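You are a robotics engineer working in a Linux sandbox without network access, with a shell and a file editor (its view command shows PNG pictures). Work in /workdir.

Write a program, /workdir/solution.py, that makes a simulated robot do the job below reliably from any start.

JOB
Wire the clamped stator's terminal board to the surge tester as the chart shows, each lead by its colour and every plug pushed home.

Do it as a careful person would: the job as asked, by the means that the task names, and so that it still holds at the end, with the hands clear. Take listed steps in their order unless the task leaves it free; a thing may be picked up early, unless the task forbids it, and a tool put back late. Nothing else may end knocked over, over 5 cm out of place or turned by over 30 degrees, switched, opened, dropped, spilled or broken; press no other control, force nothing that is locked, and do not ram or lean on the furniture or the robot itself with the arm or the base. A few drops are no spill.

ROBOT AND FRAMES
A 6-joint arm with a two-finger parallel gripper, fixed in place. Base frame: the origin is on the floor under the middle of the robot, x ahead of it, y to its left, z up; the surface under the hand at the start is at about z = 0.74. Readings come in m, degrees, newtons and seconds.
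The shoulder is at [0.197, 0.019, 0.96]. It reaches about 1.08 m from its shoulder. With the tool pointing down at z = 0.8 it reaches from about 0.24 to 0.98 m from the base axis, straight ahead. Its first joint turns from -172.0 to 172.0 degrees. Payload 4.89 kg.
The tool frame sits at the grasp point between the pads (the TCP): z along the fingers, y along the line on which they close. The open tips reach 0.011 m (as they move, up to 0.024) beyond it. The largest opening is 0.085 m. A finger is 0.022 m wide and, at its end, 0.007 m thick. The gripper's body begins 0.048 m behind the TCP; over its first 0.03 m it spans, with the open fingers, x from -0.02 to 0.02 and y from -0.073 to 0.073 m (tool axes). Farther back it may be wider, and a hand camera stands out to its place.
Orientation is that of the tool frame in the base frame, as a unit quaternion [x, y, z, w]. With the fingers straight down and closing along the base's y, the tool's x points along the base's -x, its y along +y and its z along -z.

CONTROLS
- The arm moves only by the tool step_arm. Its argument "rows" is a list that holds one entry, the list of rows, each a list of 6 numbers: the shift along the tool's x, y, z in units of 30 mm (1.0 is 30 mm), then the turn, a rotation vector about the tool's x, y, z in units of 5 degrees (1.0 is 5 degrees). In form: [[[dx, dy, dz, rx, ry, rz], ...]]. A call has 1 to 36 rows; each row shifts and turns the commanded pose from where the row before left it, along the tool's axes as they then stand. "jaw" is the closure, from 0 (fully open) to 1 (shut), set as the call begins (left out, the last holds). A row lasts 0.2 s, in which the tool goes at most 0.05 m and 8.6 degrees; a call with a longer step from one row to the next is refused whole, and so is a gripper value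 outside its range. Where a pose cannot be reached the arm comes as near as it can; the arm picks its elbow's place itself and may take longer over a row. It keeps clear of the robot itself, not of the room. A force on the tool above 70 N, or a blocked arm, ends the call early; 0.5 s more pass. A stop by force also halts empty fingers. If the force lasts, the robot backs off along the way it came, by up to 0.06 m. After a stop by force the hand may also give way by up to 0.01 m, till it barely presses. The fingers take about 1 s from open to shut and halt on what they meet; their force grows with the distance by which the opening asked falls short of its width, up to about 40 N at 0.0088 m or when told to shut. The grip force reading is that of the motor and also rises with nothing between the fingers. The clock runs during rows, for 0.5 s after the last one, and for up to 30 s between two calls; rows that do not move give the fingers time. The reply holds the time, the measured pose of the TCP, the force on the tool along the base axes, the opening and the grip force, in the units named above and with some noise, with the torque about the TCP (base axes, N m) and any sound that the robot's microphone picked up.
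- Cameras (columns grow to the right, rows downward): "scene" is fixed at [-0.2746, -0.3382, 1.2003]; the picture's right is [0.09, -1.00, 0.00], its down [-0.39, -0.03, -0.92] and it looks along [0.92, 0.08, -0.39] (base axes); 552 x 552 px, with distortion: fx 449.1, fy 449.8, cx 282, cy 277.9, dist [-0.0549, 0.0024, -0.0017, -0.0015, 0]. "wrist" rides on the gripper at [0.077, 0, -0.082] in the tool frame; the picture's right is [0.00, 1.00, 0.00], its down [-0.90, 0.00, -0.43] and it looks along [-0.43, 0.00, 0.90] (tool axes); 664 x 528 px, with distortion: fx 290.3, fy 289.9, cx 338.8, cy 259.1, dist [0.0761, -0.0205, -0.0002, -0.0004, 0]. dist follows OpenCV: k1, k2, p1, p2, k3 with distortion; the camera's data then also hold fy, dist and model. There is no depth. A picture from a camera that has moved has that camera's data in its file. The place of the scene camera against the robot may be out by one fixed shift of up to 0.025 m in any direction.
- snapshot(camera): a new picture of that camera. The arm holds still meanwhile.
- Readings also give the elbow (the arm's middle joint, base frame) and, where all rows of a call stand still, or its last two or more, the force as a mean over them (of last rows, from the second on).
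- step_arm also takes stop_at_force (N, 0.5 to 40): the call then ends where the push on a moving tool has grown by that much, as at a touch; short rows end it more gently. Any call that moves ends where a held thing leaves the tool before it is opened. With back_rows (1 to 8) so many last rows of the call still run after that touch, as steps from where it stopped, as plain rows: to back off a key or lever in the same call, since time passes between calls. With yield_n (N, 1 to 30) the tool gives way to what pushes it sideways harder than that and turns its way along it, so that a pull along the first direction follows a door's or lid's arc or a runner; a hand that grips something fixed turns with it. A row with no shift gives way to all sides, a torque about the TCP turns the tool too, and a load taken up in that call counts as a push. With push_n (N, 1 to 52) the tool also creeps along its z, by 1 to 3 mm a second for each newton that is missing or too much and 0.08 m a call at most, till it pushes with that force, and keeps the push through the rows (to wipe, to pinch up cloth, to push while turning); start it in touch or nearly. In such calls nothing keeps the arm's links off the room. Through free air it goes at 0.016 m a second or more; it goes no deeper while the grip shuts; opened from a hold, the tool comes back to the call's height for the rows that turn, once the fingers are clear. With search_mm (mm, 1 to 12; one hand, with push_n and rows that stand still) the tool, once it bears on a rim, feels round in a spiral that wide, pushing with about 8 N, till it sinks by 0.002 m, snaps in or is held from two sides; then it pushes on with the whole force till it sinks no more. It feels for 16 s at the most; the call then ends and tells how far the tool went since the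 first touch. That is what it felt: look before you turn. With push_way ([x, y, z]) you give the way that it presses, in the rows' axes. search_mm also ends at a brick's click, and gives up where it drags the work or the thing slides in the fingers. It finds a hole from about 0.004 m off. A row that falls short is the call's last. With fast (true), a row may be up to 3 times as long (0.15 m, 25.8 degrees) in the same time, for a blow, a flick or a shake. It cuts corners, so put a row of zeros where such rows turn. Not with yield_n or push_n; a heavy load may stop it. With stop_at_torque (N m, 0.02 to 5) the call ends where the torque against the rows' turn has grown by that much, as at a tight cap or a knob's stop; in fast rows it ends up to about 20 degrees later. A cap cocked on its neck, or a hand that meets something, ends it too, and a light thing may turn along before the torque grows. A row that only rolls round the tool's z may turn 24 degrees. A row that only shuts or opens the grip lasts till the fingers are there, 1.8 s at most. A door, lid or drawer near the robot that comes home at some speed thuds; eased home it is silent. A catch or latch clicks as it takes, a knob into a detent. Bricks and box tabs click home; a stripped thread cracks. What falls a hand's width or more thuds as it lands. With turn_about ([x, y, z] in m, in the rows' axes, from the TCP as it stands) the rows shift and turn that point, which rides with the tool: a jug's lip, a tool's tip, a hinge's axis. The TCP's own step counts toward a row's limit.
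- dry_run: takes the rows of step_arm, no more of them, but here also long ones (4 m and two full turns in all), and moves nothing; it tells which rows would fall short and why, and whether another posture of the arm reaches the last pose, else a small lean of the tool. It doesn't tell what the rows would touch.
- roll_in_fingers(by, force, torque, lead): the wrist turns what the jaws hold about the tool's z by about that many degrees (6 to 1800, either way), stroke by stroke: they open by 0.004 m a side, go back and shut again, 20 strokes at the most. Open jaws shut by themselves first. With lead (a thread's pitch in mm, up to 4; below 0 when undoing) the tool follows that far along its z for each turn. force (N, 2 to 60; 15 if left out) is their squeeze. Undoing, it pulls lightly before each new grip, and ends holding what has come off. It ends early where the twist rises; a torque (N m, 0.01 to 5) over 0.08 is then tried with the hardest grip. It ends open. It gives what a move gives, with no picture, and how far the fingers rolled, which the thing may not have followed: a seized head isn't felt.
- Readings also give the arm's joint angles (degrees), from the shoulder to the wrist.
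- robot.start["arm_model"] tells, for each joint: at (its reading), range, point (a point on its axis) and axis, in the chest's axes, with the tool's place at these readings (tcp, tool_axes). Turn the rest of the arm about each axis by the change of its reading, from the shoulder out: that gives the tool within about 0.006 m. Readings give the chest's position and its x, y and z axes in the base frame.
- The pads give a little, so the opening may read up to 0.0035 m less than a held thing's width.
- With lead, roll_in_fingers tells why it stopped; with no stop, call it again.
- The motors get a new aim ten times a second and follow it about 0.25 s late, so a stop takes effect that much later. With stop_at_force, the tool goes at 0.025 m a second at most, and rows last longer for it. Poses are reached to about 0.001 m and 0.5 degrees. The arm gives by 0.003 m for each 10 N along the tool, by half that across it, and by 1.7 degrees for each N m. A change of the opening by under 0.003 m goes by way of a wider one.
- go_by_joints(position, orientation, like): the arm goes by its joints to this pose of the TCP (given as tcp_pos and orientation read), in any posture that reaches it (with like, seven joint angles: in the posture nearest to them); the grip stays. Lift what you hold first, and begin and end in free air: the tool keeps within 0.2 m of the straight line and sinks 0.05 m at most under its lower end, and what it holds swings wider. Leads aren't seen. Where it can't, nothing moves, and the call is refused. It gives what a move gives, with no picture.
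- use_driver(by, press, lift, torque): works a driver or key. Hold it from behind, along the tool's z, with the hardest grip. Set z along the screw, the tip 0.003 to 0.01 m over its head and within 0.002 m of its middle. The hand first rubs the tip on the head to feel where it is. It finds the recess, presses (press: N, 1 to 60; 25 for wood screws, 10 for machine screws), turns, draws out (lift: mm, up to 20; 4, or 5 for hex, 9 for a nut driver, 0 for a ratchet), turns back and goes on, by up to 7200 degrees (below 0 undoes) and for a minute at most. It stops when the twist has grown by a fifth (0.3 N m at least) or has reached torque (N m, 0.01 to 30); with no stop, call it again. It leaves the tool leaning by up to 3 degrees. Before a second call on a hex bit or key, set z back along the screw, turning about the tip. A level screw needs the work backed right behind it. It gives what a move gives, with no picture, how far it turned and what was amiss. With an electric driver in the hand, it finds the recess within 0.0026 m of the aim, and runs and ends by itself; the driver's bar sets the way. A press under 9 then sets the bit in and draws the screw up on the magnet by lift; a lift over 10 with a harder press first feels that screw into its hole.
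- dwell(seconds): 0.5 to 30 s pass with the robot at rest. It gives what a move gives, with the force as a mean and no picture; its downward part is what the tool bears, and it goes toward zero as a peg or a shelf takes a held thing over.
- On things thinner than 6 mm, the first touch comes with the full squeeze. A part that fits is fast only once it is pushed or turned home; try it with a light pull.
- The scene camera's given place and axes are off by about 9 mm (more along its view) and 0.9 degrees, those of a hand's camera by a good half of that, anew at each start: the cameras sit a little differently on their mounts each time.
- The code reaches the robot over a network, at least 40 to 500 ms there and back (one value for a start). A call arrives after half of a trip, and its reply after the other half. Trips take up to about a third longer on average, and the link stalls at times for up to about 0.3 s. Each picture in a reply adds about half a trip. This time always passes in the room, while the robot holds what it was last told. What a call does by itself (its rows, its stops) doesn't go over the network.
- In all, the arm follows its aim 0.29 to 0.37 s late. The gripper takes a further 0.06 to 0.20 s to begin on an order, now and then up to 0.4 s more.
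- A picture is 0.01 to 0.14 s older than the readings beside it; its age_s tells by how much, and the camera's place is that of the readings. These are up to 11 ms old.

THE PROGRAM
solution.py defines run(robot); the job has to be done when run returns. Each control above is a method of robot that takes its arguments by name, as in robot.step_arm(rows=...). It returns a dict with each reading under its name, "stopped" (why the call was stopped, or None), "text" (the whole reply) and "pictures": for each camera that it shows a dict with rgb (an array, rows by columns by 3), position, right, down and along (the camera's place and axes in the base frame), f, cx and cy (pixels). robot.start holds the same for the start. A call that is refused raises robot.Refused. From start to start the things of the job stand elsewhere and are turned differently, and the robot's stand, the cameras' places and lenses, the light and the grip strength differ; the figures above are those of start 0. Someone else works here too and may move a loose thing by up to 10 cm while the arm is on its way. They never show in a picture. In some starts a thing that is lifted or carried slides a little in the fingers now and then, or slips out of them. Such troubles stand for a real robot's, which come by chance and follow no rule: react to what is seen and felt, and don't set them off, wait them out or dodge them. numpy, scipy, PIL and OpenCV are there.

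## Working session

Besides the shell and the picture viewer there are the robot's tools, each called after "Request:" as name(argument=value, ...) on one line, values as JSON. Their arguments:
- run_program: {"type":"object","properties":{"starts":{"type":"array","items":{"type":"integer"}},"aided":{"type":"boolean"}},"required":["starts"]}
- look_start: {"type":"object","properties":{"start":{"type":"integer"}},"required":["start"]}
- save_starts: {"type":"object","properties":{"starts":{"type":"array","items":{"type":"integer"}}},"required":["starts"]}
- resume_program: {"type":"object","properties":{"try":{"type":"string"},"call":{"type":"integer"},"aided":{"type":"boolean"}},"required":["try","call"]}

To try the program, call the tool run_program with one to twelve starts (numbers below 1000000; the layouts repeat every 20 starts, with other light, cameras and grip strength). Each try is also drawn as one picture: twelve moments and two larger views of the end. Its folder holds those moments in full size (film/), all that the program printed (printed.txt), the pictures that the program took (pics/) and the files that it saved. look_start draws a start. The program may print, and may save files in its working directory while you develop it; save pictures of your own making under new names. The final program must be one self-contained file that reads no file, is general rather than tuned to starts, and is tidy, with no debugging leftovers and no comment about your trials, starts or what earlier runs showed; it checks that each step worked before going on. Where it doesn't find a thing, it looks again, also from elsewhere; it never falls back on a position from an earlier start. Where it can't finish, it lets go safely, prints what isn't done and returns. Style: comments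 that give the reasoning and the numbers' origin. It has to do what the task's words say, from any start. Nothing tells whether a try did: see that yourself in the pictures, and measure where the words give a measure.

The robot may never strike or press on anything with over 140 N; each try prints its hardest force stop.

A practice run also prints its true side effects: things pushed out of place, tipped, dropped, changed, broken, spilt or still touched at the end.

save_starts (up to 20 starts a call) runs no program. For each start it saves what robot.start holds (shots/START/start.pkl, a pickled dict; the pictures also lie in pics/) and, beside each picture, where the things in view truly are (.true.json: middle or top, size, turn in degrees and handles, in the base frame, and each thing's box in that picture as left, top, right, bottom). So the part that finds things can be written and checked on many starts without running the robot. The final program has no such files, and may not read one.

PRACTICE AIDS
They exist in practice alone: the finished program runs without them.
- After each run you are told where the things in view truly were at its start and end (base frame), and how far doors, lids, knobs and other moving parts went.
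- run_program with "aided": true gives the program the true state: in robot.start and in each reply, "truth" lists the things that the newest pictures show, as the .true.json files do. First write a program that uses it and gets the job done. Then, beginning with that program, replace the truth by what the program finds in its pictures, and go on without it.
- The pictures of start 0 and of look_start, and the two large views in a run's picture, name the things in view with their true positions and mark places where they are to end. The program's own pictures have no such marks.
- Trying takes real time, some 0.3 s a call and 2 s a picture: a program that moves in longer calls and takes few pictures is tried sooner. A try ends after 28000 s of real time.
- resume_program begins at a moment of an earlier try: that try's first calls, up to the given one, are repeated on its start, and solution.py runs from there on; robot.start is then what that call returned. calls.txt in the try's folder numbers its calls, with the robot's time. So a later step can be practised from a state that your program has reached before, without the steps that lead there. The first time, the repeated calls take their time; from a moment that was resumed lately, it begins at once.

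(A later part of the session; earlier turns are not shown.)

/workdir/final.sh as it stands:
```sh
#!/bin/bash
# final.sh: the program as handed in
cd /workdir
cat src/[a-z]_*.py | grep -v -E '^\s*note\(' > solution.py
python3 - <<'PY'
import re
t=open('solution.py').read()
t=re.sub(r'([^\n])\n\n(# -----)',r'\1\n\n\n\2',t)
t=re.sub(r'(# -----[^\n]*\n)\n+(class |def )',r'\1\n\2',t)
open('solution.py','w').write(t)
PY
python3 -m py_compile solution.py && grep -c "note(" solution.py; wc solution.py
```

```bash
cd /workdir && cat src/y_shift.py
```

```text
# ---------------------------------------------------------------- moving a plug that lies awkwardly

ROUND_CABLE = 0.016   # opening that clears a cable by 6 mm a side
ROUND_PIN = 0.009     # opening with which a finger fits between the pins of two plugs that touch
SHALLOW = 0.004       # finger tips this far below a plug's axis pass over a cable that lies beside it
CAGE = 0.018          # opening in which a lying plug is loose but cannot swing away


def steep_pose(point, yaw, tilt, depth, bank=0.0):
    """Fingers astride something that runs through `point` along `yaw`, their lowest corner `depth` below it.

    The hand leans along it by `tilt` and across it by `bank`."""
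    lowest = PAD_CORNER[2] * np.cos(tilt) - PAD_CORNER[0] * abs(np.sin(tilt))
    turn = Rot.from_rotvec(heading(yaw) * bank).as_matrix()
    return point + turn @ (UP * (lowest - depth) - heading(yaw) * 0.02 * np.sin(tilt)), turn @ tool_axes(yaw, tilt, np.pi)


def turned(pose, about, angle, shift):
    """The pose turned about the upright through a point, then shifted."""
    turn = Rot.from_rotvec(UP * angle).as_matrix()
    return about + turn @ (pose[0] - about) + shift, turn @ pose[1]


class Shifter(Hands):
    """Brings a plug that the leaning hand cannot take to where it can."""

    def steep_grips(self, point, way, depth, opening, others, tilts, swivels=(0,), bank=0.0, least=0.002):
        """Ways to stand the fingers astride a plug or a cable, as (cost, posture, turn from `way`, tilt)."""
        grips = []
        for kin in self.arm.postures:
            tries = [(back + swivel, tilt) for back in (0, np.pi) for swivel in swivels for tilt in np.radians(tilts)]
            poses = [steep_pose(point, bearing(way) + turn, tilt, depth, bank) for turn, tilt in tries]
            gaps = np.min([self.clearance([moved(pose, UP * up) for pose in poses], opening, kin) for up in (0.003, 0.025, LOOK_UP)], 0)
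            change = 0.4 * (kin is not self.arm.kin)
            grips += [(abs(tilt - 0.2) + 2 * abs(np.sin(turn)) + change + 100 * max(0.008 - gap, 0), kin, turn, tilt)
                      for (turn, tilt), pose, gap in zip(tries, poses, gaps) if gap > least and fingers_fit(pose, opening, others)]
        return sorted(grips, key=lambda grip: grip[0])

    def slack(self, colour, points, spent=0.0):
        """How much cable is left over between points and the lead's standing plug, from which 0.1 m goes to come down."""
        mates = self.sockets_with(colour)
        if not mates:
            return np.ones(np.shape(points)[:-1])
        return LEAD - spent - 0.10 - np.linalg.norm((points - self.bench.sockets[mates[0]])[..., :2], axis=-1)

    def handy_places(self, plug, sight, socket, postures):
        """Ways in which this plug could lie instead and be taken to its socket, the least trouble first."""
        bench, others = self.bench, sight.others(plug)
        grid = np.meshgrid(np.arange(-0.12, 0.15, 0.03), np.arange(-0.48, 0.49, 0.03), np.arange(-1.2, 1.21, 0.3))
        u, v, turn = (m.ravel() for m in grid)
        places, yaws = bench.origin + np.c_[u, v, 0 * u + RADIUS] @ bench.frame, bench.yaw + turn
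        ways = np.c_[np.cos(yaws), np.sin(yaws), 0 * yaws]
        far = np.linalg.norm(places - plug.middle, axis=1)
        clutter = sight.cables.clutter(places + ways * np.array([-0.015, 0.005])[:, None, None], 0.018, plug.colour).max(0)
        # Wired leads hang in front of the panels, and a lead that is loose at both ends could slide over the table's edge.
        cost = (5 * far + 0.7 * np.abs(wrap(yaws - bearing(plug.way))) + 1.5 * clutter + 0.3 * np.abs(turn) + 0.5 * self.worn(places, 0.04)
                + 0.5 * (np.abs(v) < 0.2) * bool(self.standing) + 8 * np.maximum(-u, 0) * (not self.sockets_with(plug.colour)))
        for twin in sight.twins(plug):
            # The stiff cable takes a loose twin along, as far as the move runs the way that this points.
            taken = twin.middle + twin.way * ((places - plug.middle) @ twin.way)[:, None]
            cost += 2 * (np.linalg.norm(taken - places, axis=1) < 0.04)
        order = np.flatnonzero((far > 0.025) & (far < 0.45) & (self.slack(plug.colour, places) > 0))
        order = order[np.argsort(cost[order])][:1200]
        handy = self.handiness(places[order], yaws[order], others, postures)
        tried = []
        for k in order[np.argsort(cost[order] + 3 * (1 - handy) + 99 * (handy < 0.5))][:np.sum(handy >= 0.5)]:
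            if len(tried) < 25 and not any(np.linalg.norm(places[k] - places[t]) < 0.035 and abs(turn[k] - turn[t]) < 0.35 for t in tried):
                tried.append(k)
                laid = Plug(plug.colour, places[k] + ways[k] * BODY / 2, ways[k])
                if self.plan(laid, others, socket, postures):
                    yield laid

    def hop(self, start, end, kin):
        """Poses that lift a held plug as little as will do and lower it to just above another place, or None."""
        for height in (0.03, 0.08, 0.14, 0.18):
            a, b = (at_height(pose, max(pose[0][2] + 0.015, end[0][2] + height)) for pose in (start, end))
            path = through(moved(start, UP * 0.004), a, b, moved(end, UP * 0.01))
            if self.passable(path, 0.03, 0.002, kin) and (
                    height == 0.18 or self.clearance(between(a, b), 0.03, kin, self.with_arches()).min() > -0.05):
                return path
        return None

    def move_plug(self, plug, sight, socket):
        """Take a plug from above, by its body or else by its pin, and lay it in a handy place.  Returns whether there was a way to."""
        others = sight.others(plug)
        # Close to a unit the hand may bank away from it, at the price of a shallower grip.
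        grips = [(cost + extra + 0.8 * bool(turn) + 0.8 * bool(bank) + self.worn(plug.at(along), 0.01),
                  along, opening, kin, turn, tilt, depth, bank)
                 for extra, along, opening, tilts in ((0, -BODY / 2, ROUND_PLUG, (-15, 0, 15, 30, 45)), (1.2, PIN, ROUND_PIN, (-15, 0, 15)))
                 for depth, bank in ((SHALLOW, 0), (0.0025, 0.26), (0.0025, -0.26))
                 for cost, kin, turn, tilt in self.steep_grips(plug.at(along), plug.way, depth, opening, others, tilts, bank=bank)]
        grips = sorted(grips, key=lambda grip: grip[0])[:16]
        # A plug that is let go turns back by half; so first come the grips from which the hand can lean over without that.
        groups = [([kin], [g for g in grips if g[1] < 0 and g[3] is kin and not g[4] and g[0] < grips[0][0] + 1])
                  for kin in self.arm.postures]
        for postures, group in sorted((g for g in groups if g[1]), key=lambda g: g[1][0][0]) + [(None, grips)]:
            for laid in self.handy_places(plug, sight, socket, postures) if group else ():
                for _, along, opening, kin, turn, tilt, depth, bank in group:
                    def pose_for(p):
                        return steep_pose(p.at(along), bearing(p.way) + turn, tilt, depth, bank * (p is not laid))

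                    path = self.hop(pose_for(plug), pose_for(laid), kin)
                    if path:
                        note("move", self.bench.local(plug.middle), self.bench.local(laid.middle), np.degrees(wrap(bearing(laid.way) - bearing(plug.way))), along, kin.sense, turn, tilt, bank, bool(postures))
                        self.spots += [plug.at(along), laid.middle]
                        self.grip_plug(plug, kin, pose_for, opening)
                        self.carry(path, step=0.02, settle=1, pull=5)
                        self.arm.go(*pose_for(laid), step=0.004, stop_at_force=3)
                        self.last_seen[plug.colour] = laid.middle
                        if not postures or not self.lean_over(laid, others, socket, self.twin_landing(plug, sight)):
                            self.let_go()
                        return True
        return False

    def lean_over(self, plug, others, socket, landing):
        """Change to the leaning grasp without letting the plug free, since its cable would spring back; then put it in."""
        arm = self.arm
        plan = self.plan(plug, others, socket, [arm.kin])
        if not plan:
            return False
        _, slant, yaw = plan
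        grasp, held = grasp_pose(plug, slant), plug_in_hand(slant)
        # The pads' corner sags by 2 mm as the hand leans over.
        path = through(arm.aim, moved(arm.aim, UP * 0.003), moved(grasp, UP * 0.003), grasp)
        if not self.passable(path, CAGE, 0):
            return False
        face = plug.face
        for _ in range(2):
            self.gripped = None
            arm.grip(CAGE)
            if not arm.follow(path, settle=2, stop_at_force=7) and arm.pose[0][2] > grasp[0][2] + 0.004:
                return False
            note("lean", np.degrees(slant), np.degrees(yaw - self.bench.yaw), (arm.pose[0] - grasp[0]) * 1000)
            self.close(THICK)
            # While it was loose, its cable may have drawn the plug along the fingers; then they take hold anew.
            slide = slip(held, plug_between_fingers([(arm.look(), arm.pose)], held, 0.1))[1]
            note("caged", slide * 1000)
            grasp = moved(grasp, plug.way * slide)
            if abs(slide) < 0.003 or not self.passable([grasp], CAGE, 0):
                break
            face, path = face + plug.way * slide, [grasp]
        self.deliver(Plug(plug.colour, face, heading(bearing(arm.pose[1][:, 2]))), socket, yaw, landing)
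        return True

    def draw_cable(self, plug, sight, _socket):
        """Take a plug's cable and draw the plug along the table.  Returns whether there was a way to.

        The cable is stiff: over up to 0.1 m the plug follows as if on a rod and keeps two thirds of a turn.  From
        farther off it can only be pulled."""
        bench, line, others = self.bench, sight.cables.trace(plug), sight.others(plug)
        moves = np.array(list(product(np.arange(-1.75, 1.76, 0.35), (0.05, 0.08, 0.12, 0.16, 0.21), (-1, -0.5, 0, 0.5, 1))))
        options, last = [], -9
        for i in range(4, min(len(line) - 2, 40)):
            point, way = line[i], unit(line[i - 2] - line[i + 2])
            beside = np.array([point + way * a + np.cross(UP, way) * b for a in (-0.01, 0, 0.01) for b in (-0.0105, 0.0105)])
            if i < last + 4 or bench.local(point)[0] < -0.2 or sight.cables.clutter(beside, 0.0035).max() > 0.5:
                continue
            grips = self.steep_grips(point, way, 0.001, ROUND_CABLE, others + [plug], (-15, 0, 15, 30, 45, 60), (0, -0.4, 0.4), least=0.004)
            if not grips:
                continue
            last = i
            angles, lengths, twists = moves[(i < 17) | (np.abs(moves[:, 0]) < 0.8) & (np.abs(moves[:, 0] - moves[:, 2]) < 0.4)].T
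            ends = point + np.array([heading(bearing(-way) + a) * d for a, d in zip(angles, lengths)])
            middles = ends + Rot.from_rotvec(np.outer(0.67 * twists, UP)).apply(plug.middle - point)
            handy = self.handiness(middles, bearing(plug.way) + 0.67 * twists, others)
            good = (bench.local(ends)[:, 0] > -0.19) & (np.abs(bench.local(ends)[:, 1]) < 0.5) & (handy > 0.25)
            good &= self.slack(plug.colour, ends, 0.006 * i) > min(0, self.slack(plug.colour, point, 0.006 * i))
            good &= np.linalg.norm(middles - plug.middle, axis=1) > 0.025
            cost = (grips[0][0] + 0.02 * i + self.worn(point, 0.015)
                    + 3 * lengths + 0.3 * np.abs(angles) + 0.5 * np.abs(twists) + 3 * (1 - handy))
            options += [(cost[k], point, way, grips, ends[k] - point, twists[k], middles[k]) for k in np.flatnonzero(good)]
        for _, point, way, grips, shift, twist, middle in sorted(options, key=lambda o: o[0])[:150]:
            for _, kin, turn, tilt in grips[:4]:
                pose = steep_pose(point, bearing(way) + turn, tilt, 0.001)
                end = turned(pose, point, twist, shift + UP * 0.008)
                if self.passable(between(moved(pose, UP * 0.008), end), ROUND_CABLE, 0.003, kin):
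                    note("draw", len(line), bench.local(point), shift @ bench.frame.T, bench.local(middle), kin.sense, turn, tilt, twist)
                    self.spots.append(point)
                    self.grip_cable(plug.colour, point, way, kin, pose)
                    self.arm.go(*moved(self.arm.aim, UP * 0.008), settle=0)
                    self.arm.go(*end, step=0.02, stop_at_force=5)
                    self.let_go()
                    self.last_seen[plug.colour] = middle
                    return True
        return False

    def grip_cable(self, colour, point, way, kin, pose):
        """Look at a cable once more from just above, set the fingers down astride it and close them."""
        arm = self.arm
        self.travel(moved(pose, UP * LOOK_UP), kin, opening=ROUND_PLUG)
        top = TopView(arm.look(), self.bench, 0.002, point, 0.06)
        offsets, side = np.arange(-0.012, 0.0121, 0.001), np.cross(UP, way)
        strips = point + offsets[:, None, None] * side + np.linspace(-0.008, 0.008, 9)[:, None] * way
        like = top.read(top.like[..., COLOURS.index(colour)], strips)
        like = np.convolve(like.mean(1), np.ones(3) / 3, "same") - 10 * np.abs(offsets)
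        note("cable", like.max(), offsets[like.argmax()])
        if like.max() < 0.2:
            raise Trouble("the cable is not where it was seen")
        pose = moved(pose, side * offsets[like.argmax()])
        arm.go(*moved(pose, UP * 0.012), step=0.02, opening=ROUND_CABLE, stop_at_force=6)
        arm.go(*moved(pose, -UP * 0.003), step=0.003, stop_at_force=3)
        arm.go(*moved(arm.pose, UP * 0.001), settle=0)
        self.close(THIN)

    def haul_plan(self, source, target, landing):
        """How to lift a lead by the plug that stands in one socket and put this into another, or the same.

        Returns (posture, pose at the source, hold, yaw at the target, plain path from the table, lifting paths), or None."""
        bench, point = self.bench, self.bench.sockets[source]
        corners = [(*bench.local(place)[:2], h) for place, h in ((point, 0.22), (point, 0.6), (landing, 0.6))]
        for u, kin, slant in product((0.04, -0.04), self.arm.postures, np.radians([32, 45])):
            held = plug_in_hand(slant)
            lay = grasp_pose(Plug("", bench.at(u, bench.local(landing)[1], RADIUS), bench.away), slant)
            for yaw in self.freest_yaws(held, target, kin)[:2]:
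                path = self.carry_path(lay, held, target, yaw, kin, 0.002)
                lifting = path and self.lifting_paths(lay, held, target, yaw, kin, landing)
                for home in [upright_pose(point, held, y) for y in self.freest_yaws(held, source, kin)[:4]] if lifting else ():
                    up = self.turning_path(moved(home, UP * 0.05), lifting[1][0], held[0], corners, kin, 0.002)
                    if up:
                        return kin, home, held, yaw, path, (up, lifting[1])
        return None

    def freest_yaws(self, held, socket, kin):
        """The directions of the fingers at a socket, first those that are square to the bench, off other leads and not yet tried."""
        yaws, gaps = self.insertion_yaws(held, socket, kin)
        tried = [self.worn(self.bench.sockets[socket] - 0.05 * heading(yaw), 0.005) for yaw in yaws]
        return yaws[np.argsort(np.abs(yaws - self.bench.yaw) - 50 * gaps + tried)]

    def haul(self, colour, empty):
        """Pull out a lead's standing plug, lift the lead clear and put the plug in again.  Returns whether there was a way to.

        That brings the far plug back from wherever it is, onto the table beside the socket that the near one goes into:
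        its own, or else the lead's `empty` one.  The near plug is not laid down meanwhile, as a lift may kink its cable."""
        bench, source = self.bench, self.sockets_with(colour)[0]
        for target in (source, empty):
            beside = bench.at(0.1, 0.33 * np.sign(bench.local(bench.sockets[target])[1]))
            landing = self.landing(colour, self.overview(beside), beside)
            plan = self.haul_plan(source, target, landing)
            if plan:
                break
        else:
            return False
        kin, home, held, yaw, path, lifting = plan
        note("haul", colour, source, target, kin.sense, bench.local(landing), np.degrees(bearing(home[1][:, 2]) - bench.yaw), np.degrees(yaw - bench.yaw))
        self.spots += [landing, bench.sockets[source] - 0.05 * heading(bearing(home[1][:, 2]))]
        self.reach_standing(home, kin)
        self.close(THICK)
        if not self.draw_out(0.03):
            self.withdraw()
            raise Trouble("the standing plug did not come out")
        del self.standing[source]
        self.last_seen[colour] = landing
        self.put_in(colour, held, target, yaw, path, lifting)
        return True
```

```bash
cd /workdir && ./final.sh; python3 lint.py; cp solution.py final_030.py; rm -rf src_old10; cp -r src src_old10; cat src/w_job.py
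```

```text
0
  2070  15946 121084 solution.py
unused in draw_cable _socket
undefined r top
undefined c top
undefined s top
undefined a top
long []

# ---------------------------------------------------------------- getting about and looking

CAMERA = np.array([0.077, 0.0, -0.082])   # the hand camera's given place in the tool frame
SIGHT = unit([-0.24, 0.0, 0.97])   # in tool axes: the middle of that part of the picture which the fingers leave free
LOOPS = np.array([(-0.22, 0.10, -0.18, 0.18, 0.15)])   # the box round the panels in which wired leads hang


class Sight:
    """What one look down at the table shows: plugs, things that may be plugs, and the cables."""

    def __init__(self, view, bench, middle, loose):
        """`loose` tells how many plugs of each colour there are to find."""
        top = TopView(view, bench, RADIUS, middle, 0.33)
        self.plugs, self.doubtful = [], []
        for colour, count in loose.items():
            sure, doubtful = top.plugs(colour)
            self.plugs += sure[:count]
            self.doubtful += doubtful if len(sure) < count else []
        self.bench, self.loose, self.eye, self.cables = bench, loose, view.pos, TopView(view, bench, 0.002, middle, 0.33)

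    def others(self, plug):
        return [p for p in self.plugs + self.doubtful if p is not plug]

    def twins(self, plug):
        return [p for p in self.plugs if p.colour == plug.colour and p is not plug]

    def covers(self, plug):
        """How often other loose leads pass over this plug's share of its cable: its half, or all that is not in the air."""
        share = 0.52 if self.loose[plug.colour] == 2 else 0.7
        return self.cables.covers(plug, [colour for colour in self.loose if colour != plug.colour], share * LEAD)

    def sweeps(self, plug):
        """Whether this plug's twin lies between it and a unit, against which its cable would sweep the twin."""
        return any(self.bench.room(twin.middle) < min(0.09, self.bench.room(plug.middle)) for twin in self.twins(plug))


class Scout:
    """Moves the empty hand round the bench and looks."""

    def __init__(self, robot):
        self.robot, self.arm = robot, Arm(robot)
        self.base = self.arm.kin.base
        self.bench = None
        self.standing = {}    # socket: colour of the plug that is home in it
        self.last_seen = {}   # colour: where a loose plug of it was seen last
        self.side = 1         # of the panels, left or right, on which the hand worked last
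        self.phantoms = []    # places at which a closer look showed no plug

    def sockets_with(self, colour):
        return [socket for socket, c in self.standing.items() if c == colour]

    def open_colours(self):
        return [colour for colour in COLOURS if len(self.sockets_with(colour)) < 2]

    def obstacles(self, half=0.008, top=BODY + BOOT + 0.003, but=None):
        """The fixed things and a box round every standing plug."""
        feet = self.bench.local(self.bench.sockets[[socket for socket in self.standing if socket != but]])
        return np.vstack([self.bench.boxes] + [(u - half, u + half, v - half, v + half, h + top) for u, v, h in feet])

    def with_arches(self):
        """The fixed things and the space in which the springy cables of standing plugs arch, up to 0.16 m high."""
        if not self.bench:
            return None
        v = self.bench.local(self.bench.sockets[list(self.standing)])[:, 1]
        return np.vstack([self.bench.boxes] + [(-0.12, 0.06, x - 0.06, x + 0.06, 0.16) for x in v])

    def clearance(self, path, opening, kin=None, boxes=None):
        """For each pose the gap between hand or arm and the things on the bench.

        Near a joint's limit a degree counts as a millimetre, so that one margin serves for both."""
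        kin = kin or self.arm.kin
        places, axes = np.array([p for p, _ in path]), np.array([R for _, R in path])
        q = kin.joints(places, axes)
        margin = np.degrees(kin.margin(q)) / 1000
        gaps = np.where(margin > 0.004, 1.0, np.where(margin > 0, margin, -1.0))
        good = gaps > -1
        if self.bench is not None and good.any():
            balls = hand_balls(opening)
            points = np.concatenate([places[good, None] + np.einsum("nij,kj->nki", axes[good], balls[:, :3]), kin.forward(q[good])[2]], 1)
            radii = np.r_[balls[:, 3], 0.065, 0.08, 0.075, 0.065]   # the hand, then the forearm and the wrist's housings
            # The finger tips may come right down to the table, so they are not held against it.
            over_table = points[..., 2] - self.bench.table + np.where(radii < 0.005, 0.03, 0)
            room = np.minimum(self.bench.room(points, self.obstacles() if boxes is None else boxes), over_table)
            gaps[good] = np.minimum(gaps[good], (room - radii).min(1))
        return gaps

    def passable(self, path, opening, gap, kin=None):
        """Whether the arm can run through all the poses, keeping this gap and with no joint passing its end stop."""
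        q = (kin or self.arm.kin).joints(np.array([p for p, _ in path]), np.array([R for _, R in path]))
        return np.abs(np.diff(q, axis=0)).max(initial=0) < 0.5 and self.clearance(path, opening, kin).min() > gap

    def among_loops(self, path):
        return (self.clearance(path, 0.06, boxes=LOOPS) < 0) & bool(self.standing)

    def move(self, path, settle=1, **options):
        """Follow a path.  Among the wired leads, stop at a pull of 5 N, since 9 N on a cable would draw its plug."""
        inside = np.flatnonzero(self.among_loops(path))
        first, last = (inside[0], inside[-1] + 1) if len(inside) else (0, 0)
        parts = [(part, guard) for part, guard in ((path[:first], {}), (path[first:last], {"stop_at_force": 5}), (path[last:], {})) if part]
        return all(self.arm.follow(part, settle=settle * (part is parts[-1][0]), **options, **guard) for part, guard in parts)

    def swing(self, a, b):
        """Poses from a to b with every joint turning evenly, which keeps them all within their ranges."""
        kin = self.arm.kin
        qa, qb = kin.joints(*a)[0], kin.joints(*b)[0]
        if np.isnan(qa + qb).any():
            return between(a, b)
        q = np.linspace(qa, qb, int(np.abs(qb - qa).max() / np.radians(2)) + 3)[1:-1]
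        q[:, :2] = np.maximum(q[:, :2], kin.mast(q) + 0.075)
        return list(zip(*kin.forward(q)[:2])) + [b]

    def raised(self, pose, z):
        """The pose lifted towards height z, drawn in or out from the shoulder as far as the arm's reach asks."""
        inward = heading(bearing(self.base - pose[0]))
        for share in (1, 0.7, 0.4):
            for back in sorted(np.arange(-0.1, 0.2, 0.01), key=abs):
                lifted = (pose[0] + UP * share * max(z - pose[0][2], 0) + inward * back, pose[1])
                if self.clearance([lifted], 0.03)[0] > 0.004 and self.passable(between(pose, lifted), 0.03, -0.01):
                    return lifted
        return pose

    def rise(self):
        """Lift the hand out from among the wired leads; only when all gentle ways have failed does it pull harder."""
        arm = self.arm
        for pull, turn in ((4, 180), (4, 90), (4, -90), (5, 0), (6, 180), (8, 90), (12, -90), (20, 0)):
            if (not self.among_loops([arm.aim])[0]
                    or arm.follow(between(arm.aim, self.raised(arm.aim, self.bench.table + 0.22)), stop_at_force=pull)):
                return
            note("hooked", arm.force, self.bench.local(arm.pose[0]))
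            # Give the cable slack and step out from under it, first away from the side on which the camera stands out.
            low = moved(arm.aim, -0.025 * UP)
            path = through(arm.aim, low, moved(low, 0.07 * heading(bearing(arm.aim[1][:, 0]) + np.radians(turn))))
            free = np.argmax(np.r_[self.clearance(path, arm.width) < 0.002, True])
            if free:
                arm.follow(path[:free], stop_at_force=3)
        raise Trouble("the hand is caught in a cable")

    def travel(self, goal, kin=None, opening=None, settle=2):
        """Take the empty hand to a pose, over the top of the leads that stand in the sockets."""
        arm = self.arm
        self.rise()
        if kin not in (None, arm.kin):
            self.change_posture(kin, bearing(goal[0] - self.base))
        table = self.bench.table if self.bench else TABLE
        ways = []
        for height in (0.17, 0.23, 0.30, 0.37):
            a, b = self.raised(arm.aim, table + height), self.raised(goal, table + height)
            over = self.swing(a, b)
            gap = min(min(p[2] for p, _ in over) - table - 0.12, self.clearance(over, WIDE, boxes=self.with_arches()).min())
            ways.append((min(gap, 0.02) if self.among_loops(over).any() else gap, between(arm.aim, a) + over + between(b, goal)))
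            if ways[-1][0] > 0.02:
                break
        arrived = self.move(max(ways, key=lambda way: way[0])[1], opening=opening, settle=settle)
        if not arrived and not arm.reading["stopped"]:
            # The arm would not take some pose on that way; high over the bench it can find a way of its own.
            arm.go(*self.raised(arm.aim, table + 0.4))
            arm.go_by_joints(*self.raised(goal, table + 0.4), arm.kin)
            arrived = self.move(between(arm.aim, goal), opening=opening, settle=settle)
        if not arrived:
            raise Trouble(f"the arm was stopped on its way: {arm.reading['stopped'] or 'out of reach'}")
        arm.trim()

    def change_posture(self, kin, towards):
        """The wrist is turned over high above the table and near the base, where nothing stands."""
        arm = self.arm
        # Farther left than 0.7 the elbow would meet the mast.  Where the arm finds no way, another place is tried.
        for yaw in (np.clip(towards, -1.2, 0.7), -0.5, 0.0, -0.9, 0.4):
            place = np.r_[self.base[:2], 1.13] + 0.45 * heading(yaw)
            self.travel((place, tool_axes(yaw, 0.5, np.pi - arm.kin.sense * 0.9)), settle=0)
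            with suppress(Trouble):
                arm.go_by_joints(place, tool_axes(yaw, 0.5, np.pi - 0.9 * (kin.sense > 0)), kin)
            if arm.kin is kin:
                return
            note("no turn", yaw)
        raise Trouble("the wrist did not turn over")

    def viewpoint(self, target, distance, yaw=None, lean=0.25, roll=0.0):
        """The free pose nearest to one that looks at the target along `yaw`, `lean` from straight down."""
        yaw = bearing(target - self.base) if yaw is None else yaw
        poses, costs = [], []
        for farther in (0, 0.06, 0.12):
            for turn in np.radians([0, -15, 15, -30, 30, -50, 50, -75, 75, -110, 110]):
                for more in np.radians(np.arange(-24, 50, 6)):
                    sight = heading(yaw + turn) * np.sin(lean + more) - UP * np.cos(lean + more)
                    axes = Rot.from_rotvec(sight * roll).as_matrix() @ tool_axes(yaw + turn, lean + more + np.arcsin(-SIGHT[0]), np.pi)
                    poses.append((target - sight * (distance + farther) - axes @ CAMERA, axes))
                    costs.append(abs(more) + 0.4 * abs(turn) + 6 * farther)
        costs = np.where((self.clearance(poses, WIDE) > 0.03) & ~self.among_loops(poses), costs, np.inf)
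        if np.isinf(costs.min()):
            raise Trouble("no pose to look from")
        return poses[costs.argmin()]

    def look_at(self, target, distance, **how):
        self.travel(self.viewpoint(target, distance, **how), opening=WIDE)
        return self.arm.look()

    def find_units(self, aside):
        """Rough places of the board and the tester, and a view of them.  Glare may hide either, so the looks are pooled."""
        arm, base, z = self.arm, self.base, TABLE + PANEL_HEIGHT
        hints = [found[0][:3] for picture in self.robot.start["pictures"].values()
                 for found in find_panels(View(picture), z, base) if found]
        own = bearing(np.array(self.robot.start["tcp_pos"]) - base)
        # If the first pictures mislead or show nothing, the hand sweeps round the middle of the arm's reach.
        sweep = [np.r_[base[:2], z] + 0.55 * heading(np.clip(own + a, -1.5, 1.5)) for a in (0, -0.6, 0.6, -1.2, 1.2, -1.8, 1.8)]
        targets = ([np.median(hints, axis=0)] if hints else []) + sweep
        if arm.kin is not arm.postures[0]:
            self.change_posture(arm.postures[0], bearing(targets[0] - base))
        boards, testers = [], []
        for target in targets:
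            # Where one unit shows, the hand looks at it from other sides.
            for turn, lean in ((0, 0.25), (0.5, 0.5), (-0.5, 0.5), (0, 0.65)):
                view = self.look_at(target, 0.40, yaw=bearing(target - base) + aside + turn, lean=lean)
                new = find_panels(view, z, base)
                boards, testers = new[0] + boards, new[1] + testers
                note("units", len(new[0]), len(new[1]), len(hints))
                if side_by_side(boards, testers):
                    return side_by_side(boards, testers), view
                if any(new):
                    target = (new[0] + new[1])[0][:3]
                elif lean == 0.25 and not (hints and target is targets[0]):
                    break
        raise Trouble("the terminal board and the tester were not found")

    def survey(self, aside):
        """Fit both panels and the hand camera's mount to views from several sides, all turned by `aside`."""
        self.bench, self.arm.mount = None, np.zeros(6)
        panels, *views = self.find_units(aside)
        self.bench = bench = Bench(panels)
        for v, distance, turn, lean, roll in ((0.03, 0.24, -0.5, 0.3, -0.9), (-0.03, 0.24, 0.5, 0.3, 0.9), (0, 0.22, 0, 0.75, 0)):
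            views.append(self.look_at(bench.at(0, v, PANEL_HEIGHT), distance, yaw=bench.yaw + aside + turn, lean=lean, roll=roll))
        # Glare can hide a ring and the white one may not show at all; five of a panel's six pin its grid down.
        for distance, turn, lean in ((0.28, 0, 0.1), (0.26, -0.3, 0.6), (0.26, 0.3, 0.6), (0.2, 0, 0.4)):
            panels = [best_window(views, panel) for panel in panels]
            for reach in (0.006, 0.003, 0.002):
                sightings = [(view, p, i, ring_centre(view, point, reach))
                             for view in views for p in (0, 1) for i, point in enumerate(grid_points(panels[p]))]
                sightings = [s for s in sightings if s[3] is not None]
                self.arm.mount, panels, miss = calibrate(sightings, panels)
            self.bench = bench = Bench(panels)
            twice = np.bincount([6 * s[1] + s[2] for s in sightings], minlength=12) >= 2
            if min(twice[:6].sum(), twice[6:].sum()) >= 5 and miss < 0.5:
                note("survey", len(sightings), miss, self.arm.mount, panels)
                return views
            note("more", len(sightings), miss)
            views.append(self.look_at(bench.at(0, 0, PANEL_HEIGHT), distance, yaw=bench.yaw + aside + turn, lean=lean))
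        raise Trouble("the sockets could not be made out")

    def colours_of_sockets(self, views, aside):
        """The lead's colour for each of the twelve sockets, from the chart.  The tester's own rings tell which group is its."""
        bench = self.bench
        circle = 0.008 * np.array([heading(a) for a in np.linspace(0, 2 * np.pi, 24)])
        rings = np.array([np.median(sample(view.rgb, view.project(bench.sockets[6:, None] + circle)), axis=1) for view in views])
        # Glare only adds light, so each ring is taken from the view in which it is darkest but one.
        rings = name_colours(rings[np.argsort(rings.sum(2), axis=0)[1], np.arange(6)])[0]
        for distance, turn, lean in ((0.38, 0, 0.9), (0.33, 0.3, 1.0), (0.43, -0.3, 0.8), (0.30, 0, 0.8)):
            groups = read_chart(self.look_at(bench.at(0.28, 0, 0.12), distance, yaw=bench.yaw + aside + turn, lean=lean), bench)
            note("chart", groups, rings)
            if groups:
                return groups[1] + groups[0] if groups[0] == rings != groups[1] else groups[0] + groups[1]
        raise Trouble("the chart could not be read")

    def study(self):
        """Find the sockets and return their colours; if that fails, begin anew with other viewpoints."""
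        for aside in (0, 0.25, -0.25):
            try:
                return self.colours_of_sockets(self.survey(aside), aside)
            except SETBACKS as trouble:
                print(f"Looking again: {trouble}")
        raise Trouble("the wiring was not begun")

    def overview(self, target, distance=0.37, turn=0.0):
        """Look down at the table.  From 0.37 m a plug is still 12 pixels wide, and a picture takes in one side of the bench."""
        loose = {colour: 2 - len(self.sockets_with(colour)) for colour in self.open_colours()}
        sight = Sight(self.look_at(target, distance, yaw=self.bench.yaw + turn), self.bench, target, loose)
        sight.plugs = [p for p in sight.plugs if p.quality > 0.9 or all(p.gap(place) > 0.01 for place in self.phantoms)]
        self.last_seen.update({plug.colour: plug.face for plug in sorted(sight.plugs, key=lambda p: p.quality)})
        return sight

    def find(self, colours):
        """A sight that shows a loose plug of one of these colours, or None."""
        bench = self.bench
        hints = bench.local([self.last_seen.get(colour, bench.origin) for colour in colours])[:, :2]
        # The leads lie beside the panels, but may have been drawn to the front.  One side is finished before the other.
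        places = [(u, v * side) for u, v in ((0.05, 0.33), (-0.1, 0.15), (-0.1, 0.45)) for side in (1, -1)]
        places.sort(key=lambda p: np.linalg.norm(hints - p, axis=1).min() + 0.1 * (p[0] < 0) + 0.15 * (p[1] * self.side < 0))
        looks = [(bench.at(*p), 0.37, 0.0) for p in places] + [(bench.at(*p), 0.3, -0.6 * np.sign(p[1])) for p in places[:3]]
        closer = 3
        while looks:
            try:
                sight = self.overview(*looks.pop(0))
            except Trouble as trouble:
                print(f"Looking from elsewhere: {trouble}")
                continue
            if any(p.colour in colours for p in sight.plugs):
                return sight
            for rough in [p for p in sight.doubtful if p.colour in colours][:min(closer, 1)]:
                closer -= 1
                looks.insert(0, (rough.middle, 0.25, 0.0))
        return None
```

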